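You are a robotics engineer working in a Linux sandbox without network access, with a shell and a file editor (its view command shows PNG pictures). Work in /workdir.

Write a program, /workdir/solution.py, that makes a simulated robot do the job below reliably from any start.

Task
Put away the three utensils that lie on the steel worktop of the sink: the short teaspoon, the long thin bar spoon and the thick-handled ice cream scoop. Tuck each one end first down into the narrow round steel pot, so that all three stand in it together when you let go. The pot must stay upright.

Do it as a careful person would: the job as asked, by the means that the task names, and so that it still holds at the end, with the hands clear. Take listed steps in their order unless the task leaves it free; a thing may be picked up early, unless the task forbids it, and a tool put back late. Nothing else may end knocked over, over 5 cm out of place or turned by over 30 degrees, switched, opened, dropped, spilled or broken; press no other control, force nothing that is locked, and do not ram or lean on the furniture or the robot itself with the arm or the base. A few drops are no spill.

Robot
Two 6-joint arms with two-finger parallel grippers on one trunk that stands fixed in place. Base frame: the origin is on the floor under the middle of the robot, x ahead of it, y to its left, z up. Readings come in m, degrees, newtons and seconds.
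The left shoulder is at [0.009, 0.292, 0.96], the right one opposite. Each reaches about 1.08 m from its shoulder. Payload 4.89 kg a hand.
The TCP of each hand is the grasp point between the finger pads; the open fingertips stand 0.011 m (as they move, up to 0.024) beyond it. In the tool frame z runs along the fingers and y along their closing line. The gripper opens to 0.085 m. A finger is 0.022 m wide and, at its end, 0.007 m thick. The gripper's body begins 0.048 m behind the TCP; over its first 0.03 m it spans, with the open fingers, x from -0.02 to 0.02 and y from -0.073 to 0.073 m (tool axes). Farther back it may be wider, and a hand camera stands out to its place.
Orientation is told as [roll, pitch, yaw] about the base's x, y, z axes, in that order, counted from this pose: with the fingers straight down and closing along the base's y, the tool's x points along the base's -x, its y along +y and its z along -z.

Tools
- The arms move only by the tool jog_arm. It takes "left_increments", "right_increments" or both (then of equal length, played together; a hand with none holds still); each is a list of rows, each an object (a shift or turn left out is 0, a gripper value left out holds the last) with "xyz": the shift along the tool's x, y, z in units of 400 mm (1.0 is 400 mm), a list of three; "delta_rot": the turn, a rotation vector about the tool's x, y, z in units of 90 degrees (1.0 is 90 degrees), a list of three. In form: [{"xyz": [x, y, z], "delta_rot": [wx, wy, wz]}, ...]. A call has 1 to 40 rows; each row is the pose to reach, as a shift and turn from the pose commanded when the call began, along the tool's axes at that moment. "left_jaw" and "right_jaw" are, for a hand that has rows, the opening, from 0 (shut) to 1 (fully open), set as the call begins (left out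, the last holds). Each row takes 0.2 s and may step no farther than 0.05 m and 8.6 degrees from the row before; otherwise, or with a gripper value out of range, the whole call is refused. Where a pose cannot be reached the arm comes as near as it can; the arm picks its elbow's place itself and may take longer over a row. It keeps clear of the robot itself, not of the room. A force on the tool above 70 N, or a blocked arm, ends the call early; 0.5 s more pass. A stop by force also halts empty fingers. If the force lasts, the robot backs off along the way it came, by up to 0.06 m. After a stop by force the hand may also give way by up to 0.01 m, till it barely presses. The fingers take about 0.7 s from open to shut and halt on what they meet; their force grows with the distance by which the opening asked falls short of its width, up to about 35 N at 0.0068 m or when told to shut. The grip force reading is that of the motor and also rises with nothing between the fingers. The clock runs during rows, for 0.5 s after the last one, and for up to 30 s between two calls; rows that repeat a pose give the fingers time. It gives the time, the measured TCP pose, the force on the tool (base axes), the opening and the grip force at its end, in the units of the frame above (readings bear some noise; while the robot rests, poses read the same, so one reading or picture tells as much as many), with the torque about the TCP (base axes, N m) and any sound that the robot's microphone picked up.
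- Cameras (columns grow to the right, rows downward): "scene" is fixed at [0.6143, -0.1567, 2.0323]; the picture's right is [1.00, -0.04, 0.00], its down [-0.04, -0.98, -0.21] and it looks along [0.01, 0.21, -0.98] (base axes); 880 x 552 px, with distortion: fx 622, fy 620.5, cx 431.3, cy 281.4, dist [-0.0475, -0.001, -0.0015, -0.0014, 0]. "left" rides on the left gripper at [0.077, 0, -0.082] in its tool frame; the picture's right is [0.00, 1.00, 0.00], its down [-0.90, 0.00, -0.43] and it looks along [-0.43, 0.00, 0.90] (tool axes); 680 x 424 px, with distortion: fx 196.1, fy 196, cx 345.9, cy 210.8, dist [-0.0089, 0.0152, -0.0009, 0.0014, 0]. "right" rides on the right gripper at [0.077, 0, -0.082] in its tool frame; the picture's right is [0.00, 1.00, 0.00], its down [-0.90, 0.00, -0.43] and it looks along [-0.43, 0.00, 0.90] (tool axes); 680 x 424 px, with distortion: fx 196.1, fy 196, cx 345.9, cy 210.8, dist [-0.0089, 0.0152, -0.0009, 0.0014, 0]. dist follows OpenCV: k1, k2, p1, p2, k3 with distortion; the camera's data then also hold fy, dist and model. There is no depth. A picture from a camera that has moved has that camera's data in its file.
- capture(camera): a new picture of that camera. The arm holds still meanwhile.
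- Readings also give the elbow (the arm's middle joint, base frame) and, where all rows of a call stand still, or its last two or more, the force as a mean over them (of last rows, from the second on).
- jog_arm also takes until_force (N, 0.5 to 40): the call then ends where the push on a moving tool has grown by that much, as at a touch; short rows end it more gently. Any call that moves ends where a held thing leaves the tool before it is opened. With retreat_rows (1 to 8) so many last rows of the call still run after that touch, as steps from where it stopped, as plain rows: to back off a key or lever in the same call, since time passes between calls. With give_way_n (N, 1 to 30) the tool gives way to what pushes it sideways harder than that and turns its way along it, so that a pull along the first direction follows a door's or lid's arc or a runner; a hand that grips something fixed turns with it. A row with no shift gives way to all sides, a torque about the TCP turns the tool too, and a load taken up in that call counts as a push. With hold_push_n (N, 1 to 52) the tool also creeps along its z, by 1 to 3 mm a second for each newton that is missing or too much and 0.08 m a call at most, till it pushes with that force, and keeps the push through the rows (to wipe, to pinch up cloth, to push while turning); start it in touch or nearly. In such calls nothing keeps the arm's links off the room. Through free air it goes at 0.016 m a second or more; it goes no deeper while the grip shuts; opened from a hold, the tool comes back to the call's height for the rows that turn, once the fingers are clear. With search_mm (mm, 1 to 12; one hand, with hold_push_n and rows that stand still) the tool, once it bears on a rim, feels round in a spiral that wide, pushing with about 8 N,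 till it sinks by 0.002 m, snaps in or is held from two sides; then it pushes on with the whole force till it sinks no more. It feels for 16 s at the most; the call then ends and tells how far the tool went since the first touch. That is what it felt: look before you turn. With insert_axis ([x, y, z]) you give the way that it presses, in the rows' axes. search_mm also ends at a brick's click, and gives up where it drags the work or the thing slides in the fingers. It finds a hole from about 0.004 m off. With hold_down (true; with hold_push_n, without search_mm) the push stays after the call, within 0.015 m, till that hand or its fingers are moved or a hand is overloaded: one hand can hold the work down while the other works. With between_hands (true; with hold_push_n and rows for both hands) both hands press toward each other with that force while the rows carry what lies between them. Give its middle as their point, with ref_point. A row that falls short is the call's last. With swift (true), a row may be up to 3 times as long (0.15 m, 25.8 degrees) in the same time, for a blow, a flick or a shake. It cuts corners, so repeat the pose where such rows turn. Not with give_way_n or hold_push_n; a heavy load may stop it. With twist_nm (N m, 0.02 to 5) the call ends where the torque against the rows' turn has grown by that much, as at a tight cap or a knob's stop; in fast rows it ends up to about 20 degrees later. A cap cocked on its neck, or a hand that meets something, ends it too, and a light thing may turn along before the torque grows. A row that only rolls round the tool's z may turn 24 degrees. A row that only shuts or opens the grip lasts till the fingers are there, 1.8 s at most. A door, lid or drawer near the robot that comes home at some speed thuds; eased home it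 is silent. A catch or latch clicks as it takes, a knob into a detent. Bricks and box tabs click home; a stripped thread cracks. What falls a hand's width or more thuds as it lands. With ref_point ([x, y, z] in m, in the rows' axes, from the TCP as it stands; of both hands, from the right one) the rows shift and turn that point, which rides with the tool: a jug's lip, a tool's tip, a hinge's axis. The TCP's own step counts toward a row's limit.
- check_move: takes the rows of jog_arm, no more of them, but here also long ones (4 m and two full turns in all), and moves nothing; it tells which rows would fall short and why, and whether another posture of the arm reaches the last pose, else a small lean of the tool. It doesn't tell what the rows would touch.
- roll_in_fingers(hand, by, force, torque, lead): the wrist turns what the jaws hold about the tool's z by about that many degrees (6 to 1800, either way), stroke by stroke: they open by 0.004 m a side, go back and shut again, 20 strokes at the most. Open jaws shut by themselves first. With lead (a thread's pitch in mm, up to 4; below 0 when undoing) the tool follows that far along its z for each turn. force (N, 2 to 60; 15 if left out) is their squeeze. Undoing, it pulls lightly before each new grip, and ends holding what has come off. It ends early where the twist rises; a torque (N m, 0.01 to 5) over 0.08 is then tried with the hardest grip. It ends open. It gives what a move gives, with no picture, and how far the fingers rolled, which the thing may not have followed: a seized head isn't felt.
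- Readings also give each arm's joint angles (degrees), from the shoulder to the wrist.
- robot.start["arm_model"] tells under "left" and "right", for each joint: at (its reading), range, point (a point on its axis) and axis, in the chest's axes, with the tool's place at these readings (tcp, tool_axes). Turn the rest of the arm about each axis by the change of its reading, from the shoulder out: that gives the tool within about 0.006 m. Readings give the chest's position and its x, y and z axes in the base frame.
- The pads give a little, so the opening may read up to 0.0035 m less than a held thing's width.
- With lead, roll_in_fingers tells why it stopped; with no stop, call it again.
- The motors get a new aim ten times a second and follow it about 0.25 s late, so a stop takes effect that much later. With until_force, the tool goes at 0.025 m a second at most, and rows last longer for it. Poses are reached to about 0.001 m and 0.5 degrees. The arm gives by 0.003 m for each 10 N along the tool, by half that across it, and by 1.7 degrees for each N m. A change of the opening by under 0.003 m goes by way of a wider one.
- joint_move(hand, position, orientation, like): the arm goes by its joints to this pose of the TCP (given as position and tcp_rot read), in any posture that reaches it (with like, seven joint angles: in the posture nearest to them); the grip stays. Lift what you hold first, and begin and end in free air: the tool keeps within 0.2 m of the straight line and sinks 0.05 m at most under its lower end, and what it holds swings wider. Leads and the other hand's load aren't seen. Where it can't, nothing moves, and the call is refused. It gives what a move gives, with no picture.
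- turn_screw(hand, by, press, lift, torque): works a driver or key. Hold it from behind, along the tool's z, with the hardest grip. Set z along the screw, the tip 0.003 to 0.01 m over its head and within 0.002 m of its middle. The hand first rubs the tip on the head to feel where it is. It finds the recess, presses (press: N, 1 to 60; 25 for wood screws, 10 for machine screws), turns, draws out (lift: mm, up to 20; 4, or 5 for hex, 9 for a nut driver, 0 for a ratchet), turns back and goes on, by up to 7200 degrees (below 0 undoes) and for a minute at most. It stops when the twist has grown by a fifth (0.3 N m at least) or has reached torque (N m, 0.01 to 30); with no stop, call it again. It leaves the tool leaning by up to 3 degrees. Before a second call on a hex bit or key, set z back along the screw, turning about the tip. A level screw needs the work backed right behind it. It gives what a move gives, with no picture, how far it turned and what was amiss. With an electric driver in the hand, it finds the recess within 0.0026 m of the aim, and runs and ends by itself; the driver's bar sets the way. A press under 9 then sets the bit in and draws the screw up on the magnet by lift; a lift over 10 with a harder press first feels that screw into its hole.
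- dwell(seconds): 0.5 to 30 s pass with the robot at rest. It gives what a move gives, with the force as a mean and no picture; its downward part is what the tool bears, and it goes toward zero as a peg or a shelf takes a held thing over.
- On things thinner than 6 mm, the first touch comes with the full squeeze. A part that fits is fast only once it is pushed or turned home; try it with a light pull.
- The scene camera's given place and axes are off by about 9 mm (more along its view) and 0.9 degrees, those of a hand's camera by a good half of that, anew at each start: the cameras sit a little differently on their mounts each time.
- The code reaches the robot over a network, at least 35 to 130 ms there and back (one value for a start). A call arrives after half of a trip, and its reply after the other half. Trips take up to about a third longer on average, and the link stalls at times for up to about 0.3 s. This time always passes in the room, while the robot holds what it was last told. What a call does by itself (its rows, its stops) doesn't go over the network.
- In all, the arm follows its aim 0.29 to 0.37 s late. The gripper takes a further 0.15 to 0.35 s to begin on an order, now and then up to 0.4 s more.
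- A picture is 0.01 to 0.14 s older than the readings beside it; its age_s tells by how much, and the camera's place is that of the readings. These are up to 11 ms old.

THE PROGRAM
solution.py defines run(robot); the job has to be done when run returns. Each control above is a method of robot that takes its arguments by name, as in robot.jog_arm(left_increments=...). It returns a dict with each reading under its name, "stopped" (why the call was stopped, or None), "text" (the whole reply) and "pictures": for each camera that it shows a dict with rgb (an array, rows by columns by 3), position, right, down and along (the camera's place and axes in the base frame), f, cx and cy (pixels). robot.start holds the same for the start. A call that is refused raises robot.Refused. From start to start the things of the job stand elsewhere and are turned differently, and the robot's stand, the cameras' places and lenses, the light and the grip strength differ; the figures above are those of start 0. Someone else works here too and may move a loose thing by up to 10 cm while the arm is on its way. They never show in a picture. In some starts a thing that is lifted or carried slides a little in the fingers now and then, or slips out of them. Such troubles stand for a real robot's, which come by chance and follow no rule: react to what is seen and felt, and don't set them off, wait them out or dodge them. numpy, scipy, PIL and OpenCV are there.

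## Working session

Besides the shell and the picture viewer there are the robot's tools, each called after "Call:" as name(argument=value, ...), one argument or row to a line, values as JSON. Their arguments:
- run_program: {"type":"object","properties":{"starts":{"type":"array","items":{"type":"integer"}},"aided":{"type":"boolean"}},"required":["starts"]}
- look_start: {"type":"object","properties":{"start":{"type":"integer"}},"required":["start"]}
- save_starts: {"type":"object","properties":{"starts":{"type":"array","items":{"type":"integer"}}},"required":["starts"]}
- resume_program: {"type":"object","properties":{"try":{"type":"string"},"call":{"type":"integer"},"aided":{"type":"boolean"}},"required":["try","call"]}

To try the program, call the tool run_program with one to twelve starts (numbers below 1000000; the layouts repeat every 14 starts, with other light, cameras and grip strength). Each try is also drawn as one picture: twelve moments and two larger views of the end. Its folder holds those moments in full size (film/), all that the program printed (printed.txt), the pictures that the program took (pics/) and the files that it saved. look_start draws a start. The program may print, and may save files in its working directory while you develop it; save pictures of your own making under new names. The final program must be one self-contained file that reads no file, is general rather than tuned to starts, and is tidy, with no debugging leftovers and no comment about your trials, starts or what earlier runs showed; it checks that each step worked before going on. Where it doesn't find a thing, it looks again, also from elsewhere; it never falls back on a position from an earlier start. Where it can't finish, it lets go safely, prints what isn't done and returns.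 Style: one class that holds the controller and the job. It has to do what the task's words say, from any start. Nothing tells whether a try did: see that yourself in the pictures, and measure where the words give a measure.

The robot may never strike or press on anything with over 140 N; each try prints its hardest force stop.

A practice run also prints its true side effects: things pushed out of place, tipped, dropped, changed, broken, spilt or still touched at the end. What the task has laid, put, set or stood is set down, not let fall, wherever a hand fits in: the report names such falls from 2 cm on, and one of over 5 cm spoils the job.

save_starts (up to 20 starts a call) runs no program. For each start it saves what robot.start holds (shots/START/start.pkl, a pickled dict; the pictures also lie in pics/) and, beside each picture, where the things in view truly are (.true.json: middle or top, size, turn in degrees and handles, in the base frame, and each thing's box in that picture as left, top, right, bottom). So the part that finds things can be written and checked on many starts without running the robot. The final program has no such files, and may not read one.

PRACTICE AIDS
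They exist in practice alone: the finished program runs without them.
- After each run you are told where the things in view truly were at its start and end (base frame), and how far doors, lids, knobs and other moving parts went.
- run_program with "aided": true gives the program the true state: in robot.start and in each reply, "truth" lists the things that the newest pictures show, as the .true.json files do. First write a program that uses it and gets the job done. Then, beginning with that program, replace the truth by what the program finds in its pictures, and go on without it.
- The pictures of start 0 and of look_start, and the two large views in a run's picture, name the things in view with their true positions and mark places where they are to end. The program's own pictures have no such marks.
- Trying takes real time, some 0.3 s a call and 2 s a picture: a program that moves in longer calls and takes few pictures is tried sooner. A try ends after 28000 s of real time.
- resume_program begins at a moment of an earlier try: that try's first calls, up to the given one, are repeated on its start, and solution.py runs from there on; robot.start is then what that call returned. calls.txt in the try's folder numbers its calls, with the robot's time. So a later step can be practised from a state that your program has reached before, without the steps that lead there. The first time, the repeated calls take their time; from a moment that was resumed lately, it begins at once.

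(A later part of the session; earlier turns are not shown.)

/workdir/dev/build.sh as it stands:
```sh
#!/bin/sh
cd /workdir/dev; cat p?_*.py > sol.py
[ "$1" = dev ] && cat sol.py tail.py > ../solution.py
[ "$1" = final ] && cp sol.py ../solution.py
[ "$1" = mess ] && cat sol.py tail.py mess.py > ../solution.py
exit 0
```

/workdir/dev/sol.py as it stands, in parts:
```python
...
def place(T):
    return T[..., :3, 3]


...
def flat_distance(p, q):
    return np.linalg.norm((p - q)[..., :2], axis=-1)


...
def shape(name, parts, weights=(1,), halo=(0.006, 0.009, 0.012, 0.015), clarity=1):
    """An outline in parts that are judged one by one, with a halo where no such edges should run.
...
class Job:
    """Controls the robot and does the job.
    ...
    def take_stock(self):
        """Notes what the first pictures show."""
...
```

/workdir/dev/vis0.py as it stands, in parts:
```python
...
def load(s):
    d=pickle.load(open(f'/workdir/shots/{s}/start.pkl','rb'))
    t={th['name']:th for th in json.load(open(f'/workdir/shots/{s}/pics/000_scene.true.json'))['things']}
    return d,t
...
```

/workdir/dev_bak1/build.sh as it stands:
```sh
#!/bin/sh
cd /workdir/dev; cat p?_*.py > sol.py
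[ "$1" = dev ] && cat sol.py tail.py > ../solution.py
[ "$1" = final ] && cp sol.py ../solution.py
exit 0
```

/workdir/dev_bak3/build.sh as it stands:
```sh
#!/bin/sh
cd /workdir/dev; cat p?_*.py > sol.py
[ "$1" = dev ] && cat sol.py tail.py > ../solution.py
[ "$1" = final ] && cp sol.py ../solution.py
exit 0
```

```bash
cd /workdir/dev; cat mess.py; export OMP_NUM_THREADS=1 OPENBLAS_NUM_THREADS=1; ./build.sh dev; (timeout 280 python fake.py 11 13 > /tmp/f1.log 2>&1 &) ; timeout 280 python fake.py 1 6 > /tmp/f2.log 2>&1; sleep 5; grep -v "^  \(obs\|  fit\)" /tmp/f1.log /tmp/f2.log -h | cut -c1-150 | tail -60
```

```text
# ---- practice harness: first turns the teaspoon face down
def run(robot):
    t0 = time.process_time()
    job = Job(_Robot(robot)); tea = job.utensils[2]
    job.take_stock(); job.check_pot()
    for attempt in range(8):
        try:
            if job.load: job.lay_down(*job.resting_places(tea))
            job.find(tea, NEAR)
            choices = job.any_holds(tea); costs = job.hold_costs(tea, choices, tea.pose[None])[:, 0]
            job.pick_up(tea, *choices[costs.argmin()][1:]); hand = tea.hand
            poses, c = job.resting_places(tea)
            c = c + lack(place(poses)[:, 0], 0.8, 0.02)
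            tools = np.concatenate([pose(0.12 * EZ) @ poses @ turned(s * 70 * DEG * EX) @ np.linalg.inv(tea.taken) for s in (-1, 1)])
            free, slack = free_space(job.arms[hand], tools, 0.05, job.room(hand))
            land = place(tools) + 0.09 * tools[:, :3, 2]
            c = np.r_[c, c] + ((land[:, 0] - 0.8) / 0.03) ** 2 + lack(-np.abs(land[:, 1] - 0.05), -0.22, 0.03) + lack(flat_distance(land, place(job.pot.pose)), 0.17, 0.03) + 1000 * ((free < 0.015) | (slack < 0.1))
            print('MESS cost', c.min())
            if c.min() > 999: continue
            job.travel(hand, tools[c.argmin()])
            job.unload(False); job.set_fingers(hand, 0.05); job.shift(hand, job.tool(hand) @ pose(-0.06 * EZ))
            tea.state, tea.error = 'missing', np.inf
            print('MESS slack', joints_for(job.arms[hand], job.tool(hand))[1] / DEG)
            job.park(hand); job.robot.capture(camera='scene')
            print('MESS', job.robot.calls, _S.truth.get('teaspoon'))
            if _S.truth.get('teaspoon', {}).get('tilt', 0) > 150: break
        except (RuntimeError, LookupError) as e: print('mess', e)
    tea.tried_holds = []
    try:
        for item in job.utensils[1:]: job.persist(job.keep_accessible, item, 6)
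        for item in 2 * job.utensils: job.persist(job.put_away, item, 24)
        job.finish()
    except Exception: print(traceback.format_exc())
    print('END t', job.now['time'], 'cpu', round(time.process_time() - t0), {v.shape.name: v.state for v in job.items})
=== start 1
ready p:l e35 | i:l e35 | b:l e35 | t:l e35 ['p0.77/0.59', 'i0.67/0.49', 'b0.93/0.93', 't0.99/0.61']
CHECKED p:l e4 | i:l e9 | b:l e6 | t:l e4 truth pot None
PICK ice cream scoop left (0.028, 12, True) cost 0.1 t=7.2
  width 0.0185
  plan cost 1.3 lean 21 dir -24 tool az -36 el 32 v [-19, -1, 10, -14, -2, 4] foot z 0.016
  plan cost 1.3 lean 21 dir -24 tool az -36 el 32 v [-19, -1, 10, -14, -1, 4] foot z 0.016
UNLOAD in pot [0] foot [-19.  -1.  12.]
CHECKED p:l e4 | i:s az-13 el60 | b:l e4 | t:l e4 truth pot None
PICK bar spoon left (0.055, 0, False) cost 0.0 t=66.6
  width 0.004
  plan cost 1.7 lean 17 dir -10 tool az -33 el 16 v [-9, 25, 19, 20, 0, 17] foot z 0.008
  plan cost 1.5 lean 20 dir -9 tool az -37 el 18 v [-11, 25, 23, 19, 3, 18] foot z 0.008
UNLOAD in pot [0] foot [-11.  25.   4.]
CHECKED p:l e5 | i:s az-13 el60 | b:s az-5 el62 | t:l e4 truth pot None
PICK teaspoon left (0.008, 20, False) cost 0.3 t=130.4
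  width 0.006
  plan cost 3.2 lean 4 dir 168 tool az -21 el 20 v [3, -27, -1, -27, -7, -18] foot z 0.045
  plan cost 3.2 lean 4 dir 166 tool az -21 el 20 v [3, -28, -1, -27, -7, -18] foot z 0.045
UNLOAD in pot [0] foot [  3. -28.  45.]
CHECKED p:l e3 | i:s az-13 el60 | b:s az-5 el62 | t:s az-172 el70 truth pot None
END 194.0 ['l', 's', 's', 's'] cpu 38
=== start 6
ready p:l e35 | i:l e35 | b:l e35 | t:l e35 ['p0.90/0.51', 'i0.82/0.74', 'b1.04/0.56', 't0.87/0.50']
CHECKED p:l e3 | i:l e3 | b:l e3 | t:l e5 truth pot None
PICK ice cream scoop left (0.028, 4, False) cost 0.0 t=7.0
  width 0.0185
  plan cost 1.0 lean 21 dir -1 tool az -1 el 25 v [-19, -1, 13, -2, 2, 1] foot z 0.016
  plan cost 1.0 lean 21 dir -0 tool az -1 el 25 v [-19, -2, 13, -2, 3, 2] foot z 0.016
UNLOAD in pot [0] foot [-19.  -2.  12.]
CHECKED p:l e5 | i:s az-4 el60 | b:l e3 | t:l e5 truth pot None
PICK bar spoon left (0.055, 0, True) cost 0.0 t=67.8
  width 0.004
  plan cost 3.5 lean 16 dir -43 tool az -50 el 16 v [-11, 26, 8, 7, 6, 16] foot z 0.008
  plan cost 3.4 lean 16 dir -40 tool az -51 el 16 v [-12, 25, 8, 8, 5, 16] foot z 0.008
UNLOAD in pot [0] foot [-12.  25.   4.]
CHECKED p:l e5 | i:s az-4 el60 | b:s az6 el63 | t:l e3 truth pot None
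PICK teaspoon left (0.008, 20, False) cost 0.3 t=126.4
  width 0.006
  plan cost 2.8 lean 5 dir 164 tool az -10 el 19 v [7, -27, 3, -25, -3, -19] foot z 0.045
  plan cost 2.7 lean 5 dir 165 tool az -10 el 19 v [8, -26, 3, -25, -3, -19] foot z 0.045
UNLOAD in pot [0] foot [  8. -26.  45.]
CHECKED p:l e4 | i:s az-4 el60 | b:s az6 el63 | t:s az-162 el69 truth pot None
END 198.8 ['l', 's', 's', 's'] cpu 54
```

```bash
cd /workdir/dev; export OMP_NUM_THREADS=1 OPENBLAS_NUM_THREADS=1; ls /workdir/shots /workdir/shots/0 /workdir/shots/0/pics | head -40; cat > t56.py <<'E'
from sol import *
import pickle,json,glob,multiprocessing as mp
cv2.setNumThreads(1)
def one(s):
    st=pickle.load(open(f'/workdir/shots/{s}/start.pkl','rb')); tr=json.load(open(glob.glob(f'/workdir/shots/{s}/**/*scene*.true.json',recursive=True)[0]))
    tr={t['name']:t for t in (tr['things'] if isinstance(tr,dict) else tr)}
    job=Job(Record(start=st,Refused=KeyError)); job.take_stock(); out=f'{s:2d} '
    for it in job.items:
        t=tr.get(it.shape.name) or (tr.get('steel spoon pot') if it is job.pot else None)
        out+=f"| {it.shape.name[0]} {it.score:.2f} "+(f"{flat_distance(place(it.pose),np.array(t['centre']))*1000:4.0f}" if t and it.pose is not None else ' ?  ')
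    return out
if __name__=='__main__':
    with mp.Pool(2) as p: print('\n'.join(p.map(one,sorted(int(f.split('/')[-1]) for f in glob.glob('/workdir/shots/*') if f.split('/')[-1].isdigit()))))
E
timeout 500 python t56.py
```

```text
/workdir/shots:
0
1
10
11
12
13
14
15
16
17
18
19
2
3
4
5
6
7
8
9

/workdir/shots/0:
pics
start.pkl

/workdir/shots/0/pics:
000_left.json
000_left.png
000_left.true.json
000_right.json
000_right.png
000_right.true.json
000_scene.json
000_scene.png
000_scene.true.json
 0 | p 0.84   23| i 0.90   24| b 0.87   23| t 0.87   24
 1 | p 0.77   21| i 0.67   16| b 0.93   13| t 0.99   18
 2 | p 0.76    9| i 0.70   14| b 0.93   14| t 0.76   14
 3 | p 0.89    6| i 0.61    9| b 0.94    1| t 0.88   10
 4 | p 0.71   10| i 0.74   17| b 0.85   13| t 0.75   13
 5 | p 0.88   19| i 0.79   20| b 1.06   19| t 0.86   20
 6 | p 0.90    5| i 0.82    9| b 1.04    6| t 0.87    6
 7 | p 0.89    8| i 0.68   14| b 0.80   13| t 0.68   14
 8 | p 0.92   17| i 0.72   23| b 0.98   20| t 0.60   22
 9 | p 0.83    9| i 0.78   17| b 1.12   14| t 0.71   10
10 | p 0.71   18| i 0.92   23| b 1.07   21| t 0.97   18
11 | p 0.82   20| i 0.69   23| b 0.99   24| t 0.79   21
12 | p 0.83   22| i 0.61   25| b 0.93   25| t 0.98   20
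13 | p 0.81    3| i 0.65    8| b 0.94   11| t 0.77   14
14 | p 0.88    8| i 0.97   10| b 0.97    7| t 1.02    7
15 | p 0.77   34| i 0.80   30| b 0.91   32| t 0.99   36
16 | p 0.79   14| i 0.63   10| b 0.94   12| t 0.83   13
17 | p 0.91    5| i 0.77   13| b 1.04    9| t 0.58    7
18 | p 0.85   10| i 0.67   13| b 0.82    7| t 0.81    6
19 | p 0.97   15| i 0.74   14| b 0.87   18| t 0.61   18
```

Call:
run_program(
  starts=[46,47,48,49,50,51,52,53],
  aided=false,
)

```text
start 46: the program ran to its end; ended at 403 s after 111 calls; force stops 0; side effects: none; picture: runs/026_start46/film.png
truly, at the start (base frame, m): ice cream scoop middle [0.728, -0.235, 0.923], turned -45.0 degrees; steel spoon pot middle [0.897, -0.011, 0.96], turned -174.0 degrees; teaspoon middle [0.85, 0.172, 0.917], turned 107.0 degrees; bar spoon middle [0.717, 0.244, 0.914], turned 65.0 degrees
truly, at the end (base frame, m): ice cream scoop middle [0.908, 0.008, 0.999], turned 46.0 degrees; steel spoon pot middle [0.896, -0.007, 0.96], turned -174.0 degrees; teaspoon middle [0.885, 0.007, 0.98], turned 31.0 degrees; bar spoon middle [0.921, 0.016, 1.049], turned 74.0 degrees
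truly, parts that move: spray bottle trigger turns from 0 (shut) to 20 (open) degrees: -0 at the start, -0 to -0 on the way, -0 at the end; top sink unit drawer slides from 0 (shut) to 475 (open) mm: 0 at the start, 0 to 0 on the way, 0 at the end
False) cost 0.0 t=165.8
  obs013 [53] t=198.4 left i:s az45 el60 | b:l e2 | t:l e4  t0.53 b0.69
  obs014 [55] t=200.6 left i:s az45 el60 | b:l e2 | t:l e4  t0.58 b0.60
  width 0.0039
  plan cost 2.3 lean 10 dir 59 tool az -35 el -1 v [12, -24, 21, -10, 8, -13] foot z 0.008
  obs015 [63] t=224.5 right p:l e4 | i:s az45 el60 | b:h | t:l e4  p0.66 t0.53
    fit003 held bar 0.49 [0.4, 0.51]  [2, 0, 0, -1, 0, 2]
  plan cost 2.2 lean 11 dir 56 tool az -36 el 0 v [13, -24, 22, -9, 7, -14] foot z 0.008
  obs016 [66] t=229.2 right p:l e4 | i:s az45 el60 | b:h | t:l e4  p0.69 t0.44
    fit004 held bar 0.54 [0.49, 0.52]  [1, 0, -1, 0, 0, -3]
    [70] t=241.9 left rows 34 pos [0.9138, 0.012, 1.1213] F [0.4, 0.5, 0.8] gap 0.0039 :: stopped in row 34 (left hand): 
UNLOAD in pot [70] foot [ 13. -24.  17.]
  obs017 [75] t=253.9 right p:l e5 | t:l e4  t0.64 p0.80
  obs018 [77] t=256.7 right p:l e5 | t:l e4  t0.51 p0.79
    fit005 standing ice 0.50 [0.52, 0.4]  
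    fit006 standing bar 0.56 [0.48, 0.6]  
CHECKED p:l e5 | i:s az41 el61 | b:s az79 el71 | t:l e4 truth pot None
PICK teaspoon left (0.008, 20, False) cost 0.3 t=256.7
  obs019 [80] t=294.7 left i:s az41 el61 | b:s az79 el71 | t:l e2  t0.84
  obs020 [82] t=296.8 left i:s az41 el61 | b:s az79 el71 | t:l e2  t0.82
  width 0.006
  plan cost 6.1 lean 5 dir -75 tool az 26 el 23 v [-10, 26, -9, 21, -12, 15] foot z 0.044
  obs021 [90] t=320.9 right p:l e5 | i:s az41 el61 | b:s az79 el71 | t:h  p0.78
    fit007 held tea 0.35 [0.38, 0.24]  [3, 0, 0, 1, 0, -11]
  plan cost 5.6 lean 5 dir -97 tool az 24 el 21 v [-8, 26, -9, 21, -13, 13] foot z 0.041
  obs022 [93] t=323.7 right p:l e5 | i:s az41 el61 | b:s az79 el71 | t:h  p0.70
    fit008 held tea 0.41 [0.42, 0.23]  [0, 0, 1, 1, 0, -5]
UNLOAD in pot [98] foot [-8. 26. 42.]
  obs023 [103] t=347.3 right p:l e5  p0.65
  obs024 [105] t=350.0 right p:l e5  p0.70
    fit009 standing ice 0.43 [0.42, 0.34]  
    fit010 standing bar 0.44 [0.4, 0.44]  
    fit011 standing tea 0.21 [-0.01, 0.31]  
  obs025 [107] t=361.0 right p:l e5 | i:s az49 el59 | b:s az73 el68  p0.87
    fit012 standing ice 0.41 [0.43, 0.17, 0.45]  
    fit013 standing bar 0.49 [0.44, 0.51, 0.46]  
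    fit014 standing tea 0.36 [0.27, 0.05, 0.39]  
  obs026 [109] t=394.8 right i:s az58 el66 | b:s az76 el70 | t:s az48 el60  t0.15/0.36
CHECKED i:s az58 el66 | b:s az76 el70 | t:s az48 el60 truth pot None
END t 403.4 cpu 171 {'pot': 'lying', 'ice cream scoop': 'standing', 'bar spoon': 'standing', 'teaspoon': 'standing'}

start 47: the program ran to its end; ended at 325 s after 89 calls; force stops 0; side effects: none; picture: runs/026_start47/film.png
truly, at the start (base frame, m): ice cream scoop middle [0.731, -0.155, 0.923], turned -91.0 degrees; steel spoon pot middle [0.792, 0.165, 0.96], turned 55.0 degrees; teaspoon middle [0.669, 0.309, 0.917], turned -23.0 degrees; bar spoon middle [0.657, 0.039, 0.914], turned 86.0 degrees
truly, at the end (base frame, m): ice cream scoop middle [0.813, 0.166, 0.998], turned 1.0 degrees; steel spoon pot middle [0.792, 0.165, 0.96], turned 55.0 degrees; teaspoon middle [0.794, 0.182, 0.979], turned -10.0 degrees; bar spoon middle [0.831, 0.142, 1.044], turned -4.0 degrees
truly, parts that move: spray bottle trigger turns from 0 (shut) to 20 (open) degrees: -0 at the start, -0 to -0 on the way, -0 at the end; top sink unit drawer slides from 0 (shut) to 475 (open) mm: 0 at the start, 0 to 0 on the way, 0 at the end; second sink unit drawer slides from 0 (shut) to 475 (open) mm: 0 at the start, 0 to 0 on the way, 0 at the end
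stopped in row 8 (right hand): 
UNLOAD in pot [25] foot [-17.  -1.  17.]
  obs005 [30] t=111.4 left p:l e4 | b:l e4 | t:l e4  b0.89 t0.51 p0.78
  obs006 [32] t=114.1 left p:l e4 | b:l e4 | t:l e4  b0.82 t0.63 p0.71
    fit002 standing ice 0.72 [0.69, 0.64]  
CHECKED p:l e4 | i:s az-0 el62 | b:l e4 | t:l e4 truth pot None
PICK bar spoon right (0.055, 0, False) cost 0.0 t=114.1
  obs007 [35] t=141.5 right i:s az-0 el62 | b:l e2  b0.83
  obs008 [37] t=143.8 right i:s az-0 el62 | b:l e2  b0.77
  width 0.0039
  plan cost 1.8 lean 19 dir -3 tool az 60 el 8 v [-18, -23, 14, -25, -4, -16] foot z 0.008
  obs009 [45] t=166.9 left p:l e4 | i:s az-0 el62 | b:h  p0.69
    fit003 held bar 0.59 [0.74, 0.41]  [3, 1, 1, 0, 0, -4]
  plan cost 1.7 lean 20 dir -4 tool az 61 el 9 v [-17, -23, 16, -25, -3, -16] foot z 0.008
  obs010 [48] t=171.6 left p:l e4 | i:s az-0 el62 | b:h  p0.64
    fit004 held bar 0.62 [0.73, 0.46]  [1, 1, 1, 0, 0, 12]
    [53] t=186.5 right rows 10 pos [0.8318, 0.1203, 1.1093] F [-0.2, -0.1, 1.5] gap 0.0039 :: stopped in row 5 (right hand): 
UNLOAD in pot [53] foot [-15. -22.  11.]
  obs011 [58] t=198.9 left p:l e5 | t:l e4  t0.70 p0.79
  obs012 [60] t=203.6 left p:l e5 | t:l e4  t0.77 p0.79
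    fit005 standing ice 0.57 [0.61, 0.4]  
    fit006 standing bar 0.62 [0.62, 0.57]  
CHECKED p:l e5 | i:s az1 el66 | b:s az-5 el63 | t:l e4 truth pot None
PICK teaspoon left (0.008, 20, False) cost 0.3 t=203.6
  obs013 [62] t=235.2 left i:s az1 el66 | b:s az-5 el63 | t:l e2  t0.60/0.60
  obs014 [64] t=238.1 left i:s az1 el66 | b:s az-5 el63 | t:l e2  t0.63
  width 0.0059
  plan cost 2.6 lean 5 dir -157 tool az 6 el 19 v [7, 25, 2, 23, -2, 18] foot z 0.045
  obs015 [73] t=262.4 right p:l e4 | i:s az1 el66 | b:s az-5 el63 | t:h  p0.73
    fit007 held tea 0.43 [0.42, 0.38]  [-2, -1, 1, 1, 0, -9]
  plan cost 2.8 lean 6 dir -168 tool az 6 el 16 v [11, 24, 5, 23, -2, 19] foot z 0.047
  obs016 [76] t=265.5 right p:l e4 | i:s az1 el66 | b:s az-5 el63 | t:h  p0.68
    fit008 held tea 0.50 [0.53, 0.38]  [-2, -1, -1, 0, 0, -13]
UNLOAD in pot [81] foot [ 9. 24. 46.]
  obs017 [86] t=289.8 right p:l e5  p0.66
  obs018 [88] t=292.6 right p:l e5  p0.59/0.59
    fit009 standing ice 0.57 [0.57, 0.47]  
    fit010 standing bar 0.55 [0.56, 0.51]  
    fit011 standing tea 0.40 [0.37, 0.28]  
CHECKED p:l e5 | i:s az1 el68 | b:s az-4 el63 | t:s az-14 el67 truth pot None
END t 325.2 cpu 130 {'pot': 'lying', 'ice cream scoop': 'standing', 'bar spoon': 'standing', 'teaspoon': 'standing'}

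start 48: the program ran to its end; ended at 414 s after 120 calls; force stops 0; side effects: none; picture: runs/026_start48/film.png
truly, at the start (base frame, m): ice cream scoop middle [0.749, 0.113, 0.923], turned -71.0 degrees; steel spoon pot middle [0.873, 0.16, 0.96], turned -165.0 degrees; teaspoon middle [0.701, 0.362, 0.917], turned 140.0 degrees; bar spoon middle [0.832, 0.241, 0.914], turned 179.0 degrees
truly, at the end (base frame, m): ice cream scoop middle [0.893, 0.157, 0.999], turned -1.0 degrees; steel spoon pot middle [0.873, 0.16, 0.96], turned -165.0 degrees; teaspoon middle [0.875, 0.14, 0.98], turned -5.0 degrees; bar spoon middle [0.911, 0.166, 1.045], turned -14.0 degrees
truly, parts that move: spray bottle trigger turns from 0 (shut) to 20 (open) degrees: -0 at the start, -0 to -0 on the way, -0 at the end; top sink unit drawer slides from 0 (shut) to 475 (open) mm: 0 at the start, 0 to 0 on the way, 0 at the end; second sink unit drawer slides from 0 (shut) to 475 (open) mm: 0 at the start, 0 to 0 on the way, 0 at the end
199.7 left p:l e3 | i:s az1 el61 | b:l e4 | t:l e3  p0.84 t0.85 b0.86/0.86
PICK bar spoon left (0.055, 0, True) cost 0.0 t=199.7
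  obs016 [60] t=218.3 left i:s az1 el61 | b:l e3 | t:l e3  t0.70 b0.96
  obs017 [62] t=220.4 left i:s az1 el61 | b:l e3 | t:l e3  t0.54 b0.84
  width 0.004
  plan cost 3.3 lean 16 dir -34 tool az -51 el 15 v [-13, 25, 9, 10, -3, 15] foot z 0.008
  obs018 [70] t=245.1 right p:l e3 | i:s az1 el61 | b:h | t:l e3  p0.86 t0.84
    fit004 held bar 0.47 [0.41, 0.49]  [0, 0, -2, 1, 0, -7]
  plan cost 3.0 lean 16 dir -35 tool az -51 el 16 v [-12, 25, 10, 10, -2, 15] foot z 0.008
  obs019 [73] t=249.2 right p:l e3 | i:s az1 el61 | b:h | t:l e3  p0.82 t0.83
    fit005 held bar 0.46 [0.43, 0.46]  [2, 0, -2, 0, 0, 1]
    [78] t=263.8 left rows 10 pos [0.8912, 0.168, 1.113] F [-0.7, -0.6, 1.5] gap 0.004 :: stopped in row 6 (left hand):  
UNLOAD in pot [78] foot [-12.  24.  11.]
  obs020 [83] t=276.7 left p:l e5  p0.85
  obs021 [85] t=279.8 left p:l e5 | t:l e3  t0.88 p0.78
    fit006 standing ice 0.49 [0.4, 0.5]  
    fit007 standing bar 0.59 [0.61, 0.52]  
CHECKED p:l e5 | i:s az-3 el63 | b:s az-15 el66 | t:l e3 truth pot None
PICK teaspoon left (0.008, 20, False) cost 0.3 t=279.8
  obs022 [87] t=311.0 left i:s az-3 el63 | b:s az-15 el66 | t:l e2  t0.94
  obs023 [89] t=313.0 left i:s az-3 el63 | b:s az-15 el66 | t:l e2  t0.76
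  width 0.0059
  plan cost 2.4 lean 6 dir 162 tool az -6 el 18 v [9, -25, 3, -23, -2, -18] foot z 0.045
  obs024 [98] t=337.8 right p:l e5 | i:s az-3 el63 | b:s az-15 el66 | t:h  p0.73
    fit008 held tea 0.35 [0.41, 0.22]  [-1, 0, 0, 1, 0, -2]
  plan cost 2.5 lean 6 dir 160 tool az -7 el 17 v [9, -25, 4, -23, -2, -18] foot z 0.045
  obs025 [101] t=340.6 right p:l e5 | i:s az-3 el63 | b:s az-15 el66 | t:h  p0.79
    fit009 held tea 0.30 [0.35, 0.18]  [-2, 0, 0, 0, 0, -4]
  obs026 [104] t=344.6 right p:l e5 | i:s az-3 el63 | b:s az-15 el66  p0.82
    fit010 held tea 0.32 [0.28, 0.3]  [-1, 0, 1, 1, 0, -8]
UNLOAD in pot [109] foot [ 10. -25.  45.]
  obs027 [115] t=372.2 left p:l e5  p0.69
  obs028 [117] t=374.7 left p:l e4  p0.75
    fit011 standing ice 0.60 [0.51, 0.6]  
    fit012 standing bar 0.49 [0.47, 0.47]  
    fit013 standing tea 0.41 [0.29, 0.34]  
  obs029 [119] t=407.1 left i:s az7 el66 | b:s az-13 el64 | t:s az2 el54  t0.09/0.32
CHECKED i:s az7 el66 | b:s az-13 el64 | t:s az2 el54 truth pot None
END t 413.6 cpu 179 {'pot': 'lying', 'ice cream scoop': 'standing', 'bar spoon': 'standing', 'teaspoon': 'standing'}

start 49: the program ran to its end; ended at 421 s after 124 calls; force stops 0; side effects: none; picture: runs/026_start49/film.png
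truly, at the start (base frame, m): ice cream scoop middle [0.683, -0.052, 0.923], turned 122.0 degrees; steel spoon pot middle [0.95, 0.299, 0.96], turned -138.0 degrees; teaspoon middle [0.747, 0.419, 0.917], turned 39.0 degrees; bar spoon middle [0.682, 0.195, 0.914], turned 64.0 degrees
truly, at the end (base frame, m): ice cream scoop middle [0.97, 0.294, 0.998], turned -5.0 degrees; steel spoon pot middle [0.95, 0.296, 0.96], turned -135.0 degrees; teaspoon middle [0.959, 0.276, 0.982], turned 19.0 degrees; bar spoon middle [0.991, 0.311, 1.045], turned -6.0 degrees
truly, parts that move: tap lever turns from 0 (shut) to 40 (open) degrees: 0 at the start, 0 to 0 on the way, 0 at the end; top sink unit drawer slides from 0 (shut) to 475 (open) mm: 0 at the start, 0 to 0 on the way, 0 at the end; second sink unit drawer slides from 0 (shut) to 475 (open) mm: 0 at the start, 0 to 0 on the way, 0 at the end; spray bottle trigger turns from 0 (shut) to 20 (open) degrees: -0 at the start, -0 to -0 on the way, -0 at the end; tap spout turns from 0 (shut) to 60 (open) degrees: 0 at the start, 0 to 0 on the way, 0 at the end
016 [76] t=215.7 left p:l e5 | t:l e4  t0.60 p0.81
    fit008 standing ice 0.59 [0.53, 0.55]  
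    fit009 standing bar 0.48 [0.54, 0.38]  
CHECKED p:l e5 | i:s az-3 el66 | b:s az-9 el62 | t:l e4 truth pot None
PICK teaspoon left (0.008, 20, False) cost 0.3 t=215.7
  obs017 [78] t=245.6 left i:s az-3 el66 | b:s az-9 el62 | t:l e2  t0.50/0.52
  obs018 [80] t=248.5 left i:s az-3 el66 | b:s az-9 el62 | t:l e2  t0.42/0.41
  width 0.006
  plan cost 2.6 lean 6 dir 156 tool az -9 el 18 v [7, -26, 2, -24, -3, -18] foot z 0.045
  obs019 [88] t=272.6 right p:l e5 | i:s az-3 el66 | b:s az-9 el62 | t:h  p0.70
    fit010 held tea 0.36 [0.2, 0.46]  [0, -1, 1, -1, 0, -4]
  plan cost 2.6 lean 6 dir 165 tool az -8 el 19 v [9, -26, 3, -24, -3, -18] foot z 0.045
  obs020 [91] t=275.3 right p:l e5 | i:s az-3 el66 | b:s az-9 el62 | t:h  p0.83
    fit011 held tea 0.42 [0.36, 0.4]  [3, 0, -1, -3, 0, 7]
UNLOAD in pot [96] foot [ 10. -25.  45.]
  obs021 [102] t=304.3 left p:l e5  p0.61
  obs022 [104] t=306.9 left p:l e3  p0.72
    fit012 standing ice 0.51 [0.5, 0.46]  
    fit013 standing bar 0.43 [0.41, 0.4]  
    fit014 standing tea 0.17 [0.02, 0.22]  
  obs023 [106] t=317.5 left p:l e3 | i:s az-7 el66 | b:s az-8 el58  p0.69
    fit015 standing ice 0.49 [0.53, 0.38, 0.41]  
    fit016 standing bar 0.44 [0.46, 0.36, 0.41]  
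    fit017 standing tea 0.22 [0.22, 0.17, -0.01]  
  obs024 [108] t=330.8 left p:l e3 | i:s az-6 el65 | b:s az-7 el63  p0.58/0.58
    fit018 standing ice 0.54 [0.53, 0.39, 0.53, 0.49]  
    fit019 standing bar 0.44 [0.44, 0.31, 0.4, 0.45]  
    fit020 standing tea 0.20 [0.2, 0.15, 0.04, 0.04]  
  obs025 [110] t=349.3 left p:l e3 | i:s az-5 el66 | b:s az-6 el64  p0.47/0.47
    fit021 standing ice 0.57 [0.49, 0.47, 0.53, 0.38, 0.56]  
    fit022 standing bar 0.48 [0.46, 0.27, 0.36, 0.43, 0.61]  
    fit023 standing tea 0.26 [0.29, 0.19, 0.02, 0.16, 0.1]  
  obs026 [112] t=384.7 left p:l e3 | i:s az-5 el68 | b:s az-6 el65  p0.64 t0.21/0.17
  obs027 [117] t=399.6 right i:s az-5 el68 | b:s az-6 el65  t0.33/0.31
  obs028 [119] t=405.5 right i:s az-5 el68 | b:s az-6 el65  t0.47/0.41
  obs029 [121] t=409.8 right i:s az-5 el68 | b:s az-6 el65  t0.10/0.30
  obs030 [123] t=414.4 right i:s az-5 el68 | b:s az-6 el65  t0.03/0.41
CHECKED i:s az-5 el68 | b:s az-6 el65 truth pot None
Not confirmed: the teaspoon was let go in the pot, but could not be seen there.
END t 421.1 cpu 179 {'pot': 'lying', 'ice cream scoop': 'standing', 'bar spoon': 'standing', 'teaspoon': 'standing'}

start 50: the program ran to its end; ended at 373 s after 109 calls; force stops 0; side effects: none; picture: runs/026_start50/film.png
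truly, at the start (base frame, m): ice cream scoop middle [0.879, -0.032, 0.923], turned -73.0 degrees; steel spoon pot middle [0.764, 0.268, 0.96], turned -144.0 degrees; teaspoon middle [0.916, 0.379, 0.918], turned -124.0 degrees; bar spoon middle [0.668, 0.123, 0.914], turned -87.0 degrees
truly, at the end (base frame, m): ice cream scoop middle [0.784, 0.272, 0.999], turned 3.0 degrees; steel spoon pot middle [0.764, 0.268, 0.96], turned -144.0 degrees; teaspoon middle [0.766, 0.287, 0.98], turned -3.0 degrees; bar spoon middle [0.806, 0.251, 1.042], turned 1.0 degrees
truly, parts that move: spray bottle trigger turns from 0 (shut) to 20 (open) degrees: -0 at the start, -0 to -0 on the way, -0 at the end; top sink unit drawer slides from 0 (shut) to 475 (open) mm: 0 at the start, 0 to 0 on the way, 0 at the end; tap lever turns from 0 (shut) to 40 (open) degrees: 0 at the start, 0 to 0 on the way, 0 at the end; tap spout turns from 0 (shut) to 60 (open) degrees: 0 at the start, 0 to 0 on the way, 0 at the end; second sink unit drawer slides from 0 (shut) to 475 (open) mm: 0 at the start, 0 to 0 on the way, 0 at the end
4 | i:s az3 el57 truth pot None
PICK bar spoon right (0.055, 0, False) cost 0.0 t=148.6
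  obs009 [49] t=175.7 right i:s az3 el57 | b:l e2 | t:l e4  t0.48 b0.72
  obs010 [51] t=177.8 right i:s az3 el57 | b:l e2 | t:l e4  t0.44 b0.67
  width 0.0042
  plan cost 1.2 lean 20 dir 4 tool az 64 el 11 v [-14, -24, 20, -21, -6, -14] foot z 0.008
  obs011 [59] t=199.4 left p:l e4 | i:s az3 el57 | b:h  p0.67 t0.32
    fit003 held bar 0.65 [0.76, 0.48]  [3, 1, 1, 0, 0, -10]
  plan cost 1.4 lean 20 dir 3 tool az 64 el 10 v [-14, -24, 18, -22, -5, -14] foot z 0.008
  obs012 [62] t=203.9 left p:l e4 | i:s az3 el57 | b:h  p0.67 t0.30
    fit004 held bar 0.57 [0.7, 0.39]  [-6, 1, 1, 0, 0, 2]
  plan cost 1.2 lean 21 dir 3 tool az 61 el 12 v [-15, -24, 20, -22, -4, -15] foot z 0.008
  obs013 [65] t=208.1 left p:l e4 | i:s az3 el57 | b:h  p0.70 t0.24
    fit005 held bar 0.59 [0.68, 0.45]  [-1, 1, 1, -1, 0, -3]
    [70] t=222.5 right rows 10 pos [0.8084, 0.2295, 1.1083] F [-0.6, 1.2, 1.1] gap 0.0042 :: stopped in row 5 (right hand): 
UNLOAD in pot [70] foot [-15. -23.  13.]
  obs014 [75] t=235.1 left p:l e5  t0.27 p0.76
  obs015 [77] t=237.8 left p:l e5  t0.19 p0.71
    fit006 standing ice 0.55 [0.49, 0.52]  
    fit007 standing bar 0.53 [0.59, 0.39]  
CHECKED p:l e5 | i:s az2 el59 | b:s az1 el62 truth pot None
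PICK teaspoon left (0.008, 20, False) cost 0.3 t=237.8
  obs016 [79] t=269.8 left i:s az2 el59 | b:s az1 el62 | t:l e2  t0.64
  obs017 [81] t=271.8 left i:s az2 el59 | b:s az1 el62 | t:l e2  t0.52/0.52
  width 0.0063
  plan cost 2.6 lean 5 dir -170 tool az 7 el 19 v [9, 25, 4, 25, -2, 18] foot z 0.045
  obs018 [90] t=299.5 right p:l e4 | i:s az2 el59 | b:s az1 el62 | t:h  p0.75
    fit008 held tea 0.49 [0.57, 0.35]  [3, 0, 0, -2, 0, -4]
  plan cost 2.2 lean 5 dir -171 tool az 4 el 20 v [9, 25, 4, 24, -2, 19] foot z 0.043
  obs019 [93] t=302.1 right p:l e4 | i:s az2 el59 | b:s az1 el62 | t:h  p0.67
    fit009 held tea 0.38 [0.42, 0.26]  [-2, 0, 1, 0, 0, -3]
UNLOAD in pot [98] foot [ 8. 26. 43.]
  obs020 [103] t=324.6 right p:l e4  p0.71
  obs021 [105] t=327.9 right p:l e4  p0.71
    fit010 standing ice 0.47 [0.44, 0.44]  
    fit011 standing bar 0.54 [0.51, 0.53]  
    fit012 standing tea 0.47 [0.39, 0.41]  
  obs022 [108] t=367.1 left i:s az0 el63 | b:s az-0 el62 | t:s az4 el62  t0.06/0.39
CHECKED i:s az0 el63 | b:s az-0 el62 | t:s az4 el62 truth pot None
END t 372.9 cpu 144 {'pot': 'lying', 'ice cream scoop': 'standing', 'bar spoon': 'standing', 'teaspoon': 'standing'}

start 51: the program ran to its end; ended at 504 s after 147 calls; force stops 0; side effects: none; picture: runs/026_start51/film.png
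truly, at the start (base frame, m): ice cream scoop middle [0.848, -0.02, 0.923], turned 111.0 degrees; steel spoon pot middle [0.816, 0.158, 0.96], turned -79.0 degrees; teaspoon middle [0.687, 0.334, 0.917], turned -14.0 degrees; bar spoon middle [0.71, -0.05, 0.914], turned -95.0 degrees
truly, at the end (base frame, m): ice cream scoop middle [0.837, 0.157, 0.998], turned -3.0 degrees; steel spoon pot middle [0.817, 0.158, 0.96], turned -80.0 degrees; teaspoon middle [0.823, 0.178, 0.98], turned 0.0 degrees; bar spoon middle [0.855, 0.134, 1.044], turned -7.0 degrees
truly, parts that move: top sink unit drawer slides from 0 (shut) to 475 (open) mm: 0 at the start, 0 to 0 on the way, 0 at the end; spray bottle trigger turns from 0 (shut) to 20 (open) degrees: -0 at the start, -0 to -0 on the way, -0 at the end; second sink unit drawer slides from 0 (shut) to 475 (open) mm: 0 at the start, 0 to 0 on the way, 0 at the end; third sink unit drawer slides from 0 (shut) to 475 (open) mm: 0 at the start, 0 to 0 on the way, 0 at the end
20 [76] t=266.1 left i:s az-5 el58 | b:l e3  b0.75
  width 0.0038
LAY DOWN
UNLOAD [84] foot [-76. -82.   3.]
PICK bar spoon right (0.02, 0, False) cost 0.0 t=290.7
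  obs021 [89] t=310.2 right i:s az-5 el58 | b:l e2  b0.65
  obs022 [91] t=312.4 right i:s az-5 el58 | b:l e2  b0.58/0.59
  width 0.0037
  plan cost 2.4 lean 17 dir -9 tool az 55 el 8 v [-16, -24, 11, -29, -4, -16] foot z 0.008
  obs023 [102] t=344.3 left p:l e3 | i:s az-5 el58 | b:h  p0.66
    fit005 held bar 0.57 [0.69, 0.39]  [6, 0, 0, -1, 0, 13]
  plan cost 2.3 lean 17 dir -8 tool az 43 el 12 v [-16, -24, 11, -28, -5, -16] foot z 0.008
  obs024 [105] t=348.9 left p:l e3 | i:s az-5 el58 | b:h  p0.66
    fit006 held bar 0.62 [0.66, 0.53]  [-1, 0, -1, -1, 0, -3]
  plan cost 2.4 lean 16 dir -10 tool az 56 el 8 v [-17, -24, 10, -28, -6, -15] foot z 0.008
  obs025 [108] t=353.8 left p:l e3 | i:s az-5 el58 | b:h  p0.69
    fit007 held bar 0.55 [0.67, 0.37]  [0, 0, 0, 0, 0, 0]
    [112] t=367.3 right rows 34 pos [0.8318, 0.1097, 1.0809] F [0.7, -0.8, 0.7] gap 0.0037 :: stopped in row 34 (right hand) 
UNLOAD in pot [112] foot [-18. -23.  14.]
  obs026 [117] t=379.7 left p:l e5  p0.83
  obs027 [119] t=384.4 left p:l e5 | t:l e5  t0.47 p0.74
    fit008 standing ice 0.55 [0.53, 0.49]  
    fit009 standing bar 0.61 [0.66, 0.5]  
CHECKED p:l e5 | i:s az-8 el59 | b:s az-7 el64 | t:l e5 truth pot None
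PICK teaspoon left (0.008, 20, False) cost 0.3 t=384.4
  obs028 [121] t=416.8 left i:s az-8 el59 | b:s az-7 el64 | t:l e2  t0.67
  obs029 [123] t=418.9 left i:s az-8 el59 | b:s az-7 el64 | t:l e2  t0.72
  width 0.0059
  plan cost 2.5 lean 4 dir 180 tool az -2 el 19 v [13, 23, 9, 23, 1, 19] foot z 0.045
  obs030 [131] t=442.1 right p:l e5 | i:s az-8 el59 | b:s az-7 el64 | t:h  p0.69
    fit010 held tea 0.35 [0.33, 0.32]  [1, 1, 0, 2, 0, -7]
  plan cost 2.3 lean 5 dir 179 tool az -3 el 16 v [13, 24, 8, 24, 0, 19] foot z 0.044
  obs031 [134] t=444.8 right p:l e5 | i:s az-8 el59 | b:s az-7 el64 | t:h  p0.61
    fit011 held tea 0.34 [0.34, 0.3]  [2, 1, -1, 2, 0, -8]
UNLOAD in pot [139] foot [12. 23. 43.]
  obs032 [144] t=468.1 right p:l e4  p0.55/0.55
  obs033 [146] t=471.0 right p:l e4  p0.68
    fit012 standing ice 0.51 [0.52, 0.38]  
    fit013 standing bar 0.57 [0.52, 0.56]  
    fit014 standing tea 0.52 [0.49, 0.37]  
CHECKED p:l e4 | i:s az-11 el65 | b:s az-8 el63 | t:s az-7 el60 truth pot None
END t 504.4 cpu 199 {'pot': 'lying', 'ice cream scoop': 'standing', 'bar spoon': 'standing', 'teaspoon': 'standing'}

start 52: the program ran to its end; ended at 450 s after 119 calls; force stops 0; side effects: none; picture: runs/026_start52/film.png
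truly, at the start (base frame, m): ice cream scoop middle [0.959, -0.034, 0.923], turned 6.0 degrees; steel spoon pot middle [0.906, 0.069, 0.96], turned 3.0 degrees; teaspoon middle [0.817, 0.196, 0.917], turned -81.0 degrees; bar spoon middle [0.724, 0.0, 0.914], turned -87.0 degrees
truly, at the end (base frame, m): ice cream scoop middle [0.927, 0.071, 0.998], turned -3.0 degrees; steel spoon pot middle [0.907, 0.072, 0.96], turned 0.0 degrees; teaspoon middle [0.909, 0.091, 0.979], turned 6.0 degrees; bar spoon middle [0.945, 0.051, 1.044], turned -4.0 degrees
truly, parts that move: spray bottle trigger turns from 0 (shut) to 20 (open) degrees: -0 at the start, -0 to -0 on the way, -0 at the end; top sink unit drawer slides from 0 (shut) to 475 (open) mm: 0 at the start, 0 to 0 on the way, 0 at the end; second sink unit drawer slides from 0 (shut) to 475 (open) mm: 0 at the start, 0 to 0 on the way, 0 at the end; third sink unit drawer slides from 0 (shut) to 475 (open) mm: 0 at the start, 0 to 0 on the way, 0 at the end; tap lever turns from 0 (shut) to 40 (open) degrees: 0 at the start, 0 to 0 on the way, 0 at the end; tap spout turns from 0 (shut) to 60 (open) degrees: 0 at the start, 0 to 0 on the way, 0 at the end
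55, 0, False) cost 0.0 t=189.7
  obs011 [55] t=220.3 left i:s az-0 el60 | b:l e22  b0.70
the bar spoon lies otherwise than planned for
  obs012 [57] t=223.1 left p:l e4 | i:s az-0 el60 | b:l e4  p0.71 t0.33 b0.67/0.67
PICK bar spoon right (0.02, 0, False) cost 0.0 t=223.1
  obs013 [60] t=247.9 right i:s az-0 el60 | b:l e2  b0.68
  obs014 [62] t=250.0 right i:s az-0 el60 | b:l e2  b0.65
  width 0.0038
  plan cost 3.3 lean 12 dir 2 tool az 39 el 10 v [-14, -24, 6, -24, -4, -16] foot z 0.008
  obs015 [71] t=277.4 left p:l e4 | i:s az-0 el60 | b:h | t:l e4  p0.73 t0.94
    fit003 held bar 0.57 [0.56, 0.54]  [0, 0, -1, -2, 0, -2]
  plan cost 3.3 lean 15 dir -7 tool az 31 el 13 v [-14, -24, 10, -27, -1, -18] foot z 0.008
  obs016 [74] t=281.7 left p:l e4 | i:s az-0 el60 | b:h | t:l e4  p0.71 t0.92
    fit004 held bar 0.56 [0.44, 0.64]  [0, 0, 0, -1, 0, -4]
    [79] t=296.5 right rows 10 pos [0.9179, 0.0337, 1.0807] F [0.5, -0.3, 2.1] gap 0.0038 :: stopped in row 6 (right hand): 
UNLOAD in pot [79] foot [-13. -24.  11.]
  obs017 [84] t=309.0 left p:l e5 | t:l e4  t0.95 p0.81
  obs018 [86] t=312.6 left p:l e5 | t:l e4  t0.77 p0.77
    fit005 standing ice 0.61 [0.51, 0.59]  
    fit006 standing bar 0.60 [0.57, 0.59]  
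CHECKED p:l e5 | i:s az-6 el62 | b:s az-1 el63 | t:l e4 truth pot None
PICK teaspoon left (0.008, 20, False) cost 0.3 t=312.6
  obs019 [89] t=349.0 left i:s az-6 el62 | b:s az-1 el63 | t:l e2  t0.85
  obs020 [91] t=351.0 left i:s az-6 el62 | b:s az-1 el63 | t:l e2  t0.76
  width 0.0059
  plan cost 2.8 lean 4 dir 179 tool az 5 el 20 v [11, 25, 7, 25, -3, 18] foot z 0.045
  obs021 [99] t=375.1 right p:l e5 | i:s az-6 el62 | b:s az-1 el63 | t:h  p0.84
    fit007 held tea 0.36 [0.32, 0.33]  [2, 0, 0, 1, 0, -5]
  plan cost 2.5 lean 5 dir -178 tool az 1 el 19 v [11, 25, 7, 25, -1, 19] foot z 0.043
  obs022 [102] t=377.7 right p:l e5 | i:s az-6 el62 | b:s az-1 el63 | t:h  p0.75
    fit008 held tea 0.36 [0.26, 0.37]  [-2, 0, 0, 1, 0, -2]
UNLOAD in pot [107] foot [12. 25. 43.]
  obs023 [112] t=401.2 right p:l e4  p0.64
  obs024 [114] t=403.8 right p:l e4  p0.58/0.58
    fit009 standing ice 0.49 [0.5, 0.38]  
    fit010 standing bar 0.55 [0.48, 0.56]  
    fit011 standing tea 0.56 [0.65, 0.25]  
  obs025 [118] t=444.0 left i:s az-8 el64 | b:s az-6 el65 | t:s az7 el62  t0.17/0.35
CHECKED i:s az-8 el64 | b:s az-6 el65 | t:s az7 el62 truth pot None
END t 449.7 cpu 186 {'pot': 'lying', 'ice cream scoop': 'standing', 'bar spoon': 'standing', 'teaspoon': 'standing'}

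start 53: the program ran to its end; ended at 422 s after 121 calls; force stops 0; side effects: none; picture: runs/026_start53/film.png
truly, at the start (base frame, m): ice cream scoop middle [0.808, -0.11, 0.923], turned -109.0 degrees; steel spoon pot middle [0.921, 0.066, 0.96], turned 23.0 degrees; teaspoon middle [0.936, 0.199, 0.917], turned -119.0 degrees; bar spoon middle [0.658, 0.028, 0.914], turned 94.0 degrees
truly, at the end (base frame, m): ice cream scoop middle [0.941, 0.069, 0.999], turned 2.0 degrees; steel spoon pot middle [0.921, 0.064, 0.96], turned 25.0 degrees; teaspoon middle [0.924, 0.045, 0.98], turned 3.0 degrees; bar spoon middle [0.964, 0.048, 1.04], turned -3.0 degrees
truly, parts that move: spray bottle trigger turns from 0 (shut) to 20 (open) degrees: -0 at the start, -0 to -0 on the way, -0 at the end; top sink unit drawer slides from 0 (shut) to 475 (open) mm: 0 at the start, 0 to 0 on the way, 0 at the end; second sink unit drawer slides from 0 (shut) to 475 (open) mm: 0 at the start, 0 to 0 on the way, 0 at the end; third sink unit drawer slides from 0 (shut) to 475 (open) mm: 0 at the start, 0 to 0 on the way, 0 at the end
ar 0.57 [0.55, 0.56]  [-2, 0, 0, 0, 0, 1]
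  plan cost 1.4 lean 18 dir -12 tool az 42 el 10 v [-19, -20, 10, -26, -2, -15] foot z 0.008
  obs015 [57] t=213.8 left p:l e4 | i:s az-4 el62 | b:h | t:l e4  p0.70 t0.63
    fit004 held bar 0.64 [0.67, 0.57]  [-1, 0, -1, 0, 0, 1]
    [62] t=228.4 right rows 11 pos [0.9338, 0.0213, 1.0791] F [0.3, 0.2, -0.2] gap 0.0038 :: stopped in row 6 (right hand): 
UNLOAD in pot [62] foot [-19. -20.  13.]
  obs016 [67] t=240.6 left p:l e5 | t:l e4  t0.85 p0.81
  obs017 [69] t=244.0 left p:l e5 | t:l e4  t0.63 p0.77
    fit005 standing ice 0.52 [0.36, 0.57]  
    fit006 standing bar 0.58 [0.64, 0.48]  
CHECKED p:l e5 | i:s az-10 el64 | b:s az-6 el60 | t:l e4 truth pot None
PICK teaspoon left (0.008, 8, False) cost 0.8 t=244.0
  obs018 [72] t=282.2 left i:s az-10 el64 | b:s az-6 el60 | t:l e2  t0.81
  obs019 [74] t=284.2 left i:s az-10 el64 | b:s az-6 el60 | t:l e2  t0.77
  width 0.0061
LAY DOWN
UNLOAD [82] foot [ 64. 185.   2.]
PICK teaspoon left (0.008, 20, False) cost 0.3 t=305.5
  obs020 [86] t=313.6 left i:s az-10 el64 | b:s az-6 el60 | t:l e2  t0.80
  obs021 [88] t=315.6 left i:s az-10 el64 | b:s az-6 el60 | t:l e2  t0.75
  width 0.0061
  plan cost 3.8 lean 4 dir 154 tool az -5 el 21 v [7, -26, 4, -25, -7, -17] foot z 0.046
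  obs022 [97] t=342.4 right p:l e5 | i:s az-10 el64 | b:s az-6 el60 | t:h  p0.71
    fit007 held tea 0.36 [0.28, 0.35]  [-1, -1, 1, 1, 0, -3]
  plan cost 4.1 lean 3 dir 154 tool az -5 el 20 v [7, -26, 5, -25, -7, -17] foot z 0.047
  obs023 [100] t=344.9 right p:l e5 | i:s az-10 el64 | b:s az-6 el60 | t:h  p0.72
    fit008 held tea 0.36 [0.27, 0.37]  [-2, 0, 1, 6, 0, -7]
  plan cost 4.4 lean 2 dir 145 tool az -3 el 16 v [8, -26, 6, -25, -7, -16] foot z 0.048
  obs024 [103] t=347.5 right p:l e5 | i:s az-10 el64 | b:s az-6 el60 | t:h  p0.77
    fit009 held tea 0.33 [0.23, 0.34]  [-2, 0, 0, 8, 0, -4]
UNLOAD in pot [108] foot [  7. -27.  47.]
  obs025 [113] t=373.8 left p:l e4  p0.69
  obs026 [115] t=376.2 left p:l e4  p0.72
    fit010 standing ice 0.54 [0.56, 0.4]  
    fit011 standing bar 0.56 [0.52, 0.56]  
    fit012 standing tea 0.46 [0.47, 0.27]  
  obs027 [117] t=393.9 left i:s az-11 el63 | b:s az-8 el56 | t:s az-2 el63  i0.05/0.31
  obs028 [119] t=413.6 left i:s az-11 el63 | b:s az-8 el56 | t:s az-2 el63  t0.05/0.32
CHECKED i:s az-11 el63 | b:s az-8 el56 | t:s az-2 el63 truth pot None
END t 422.3 cpu 178 {'pot': 'lying', 'ice cream scoop': 'standing', 'bar spoon': 'standing', 'teaspoon': 'standing'}
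```

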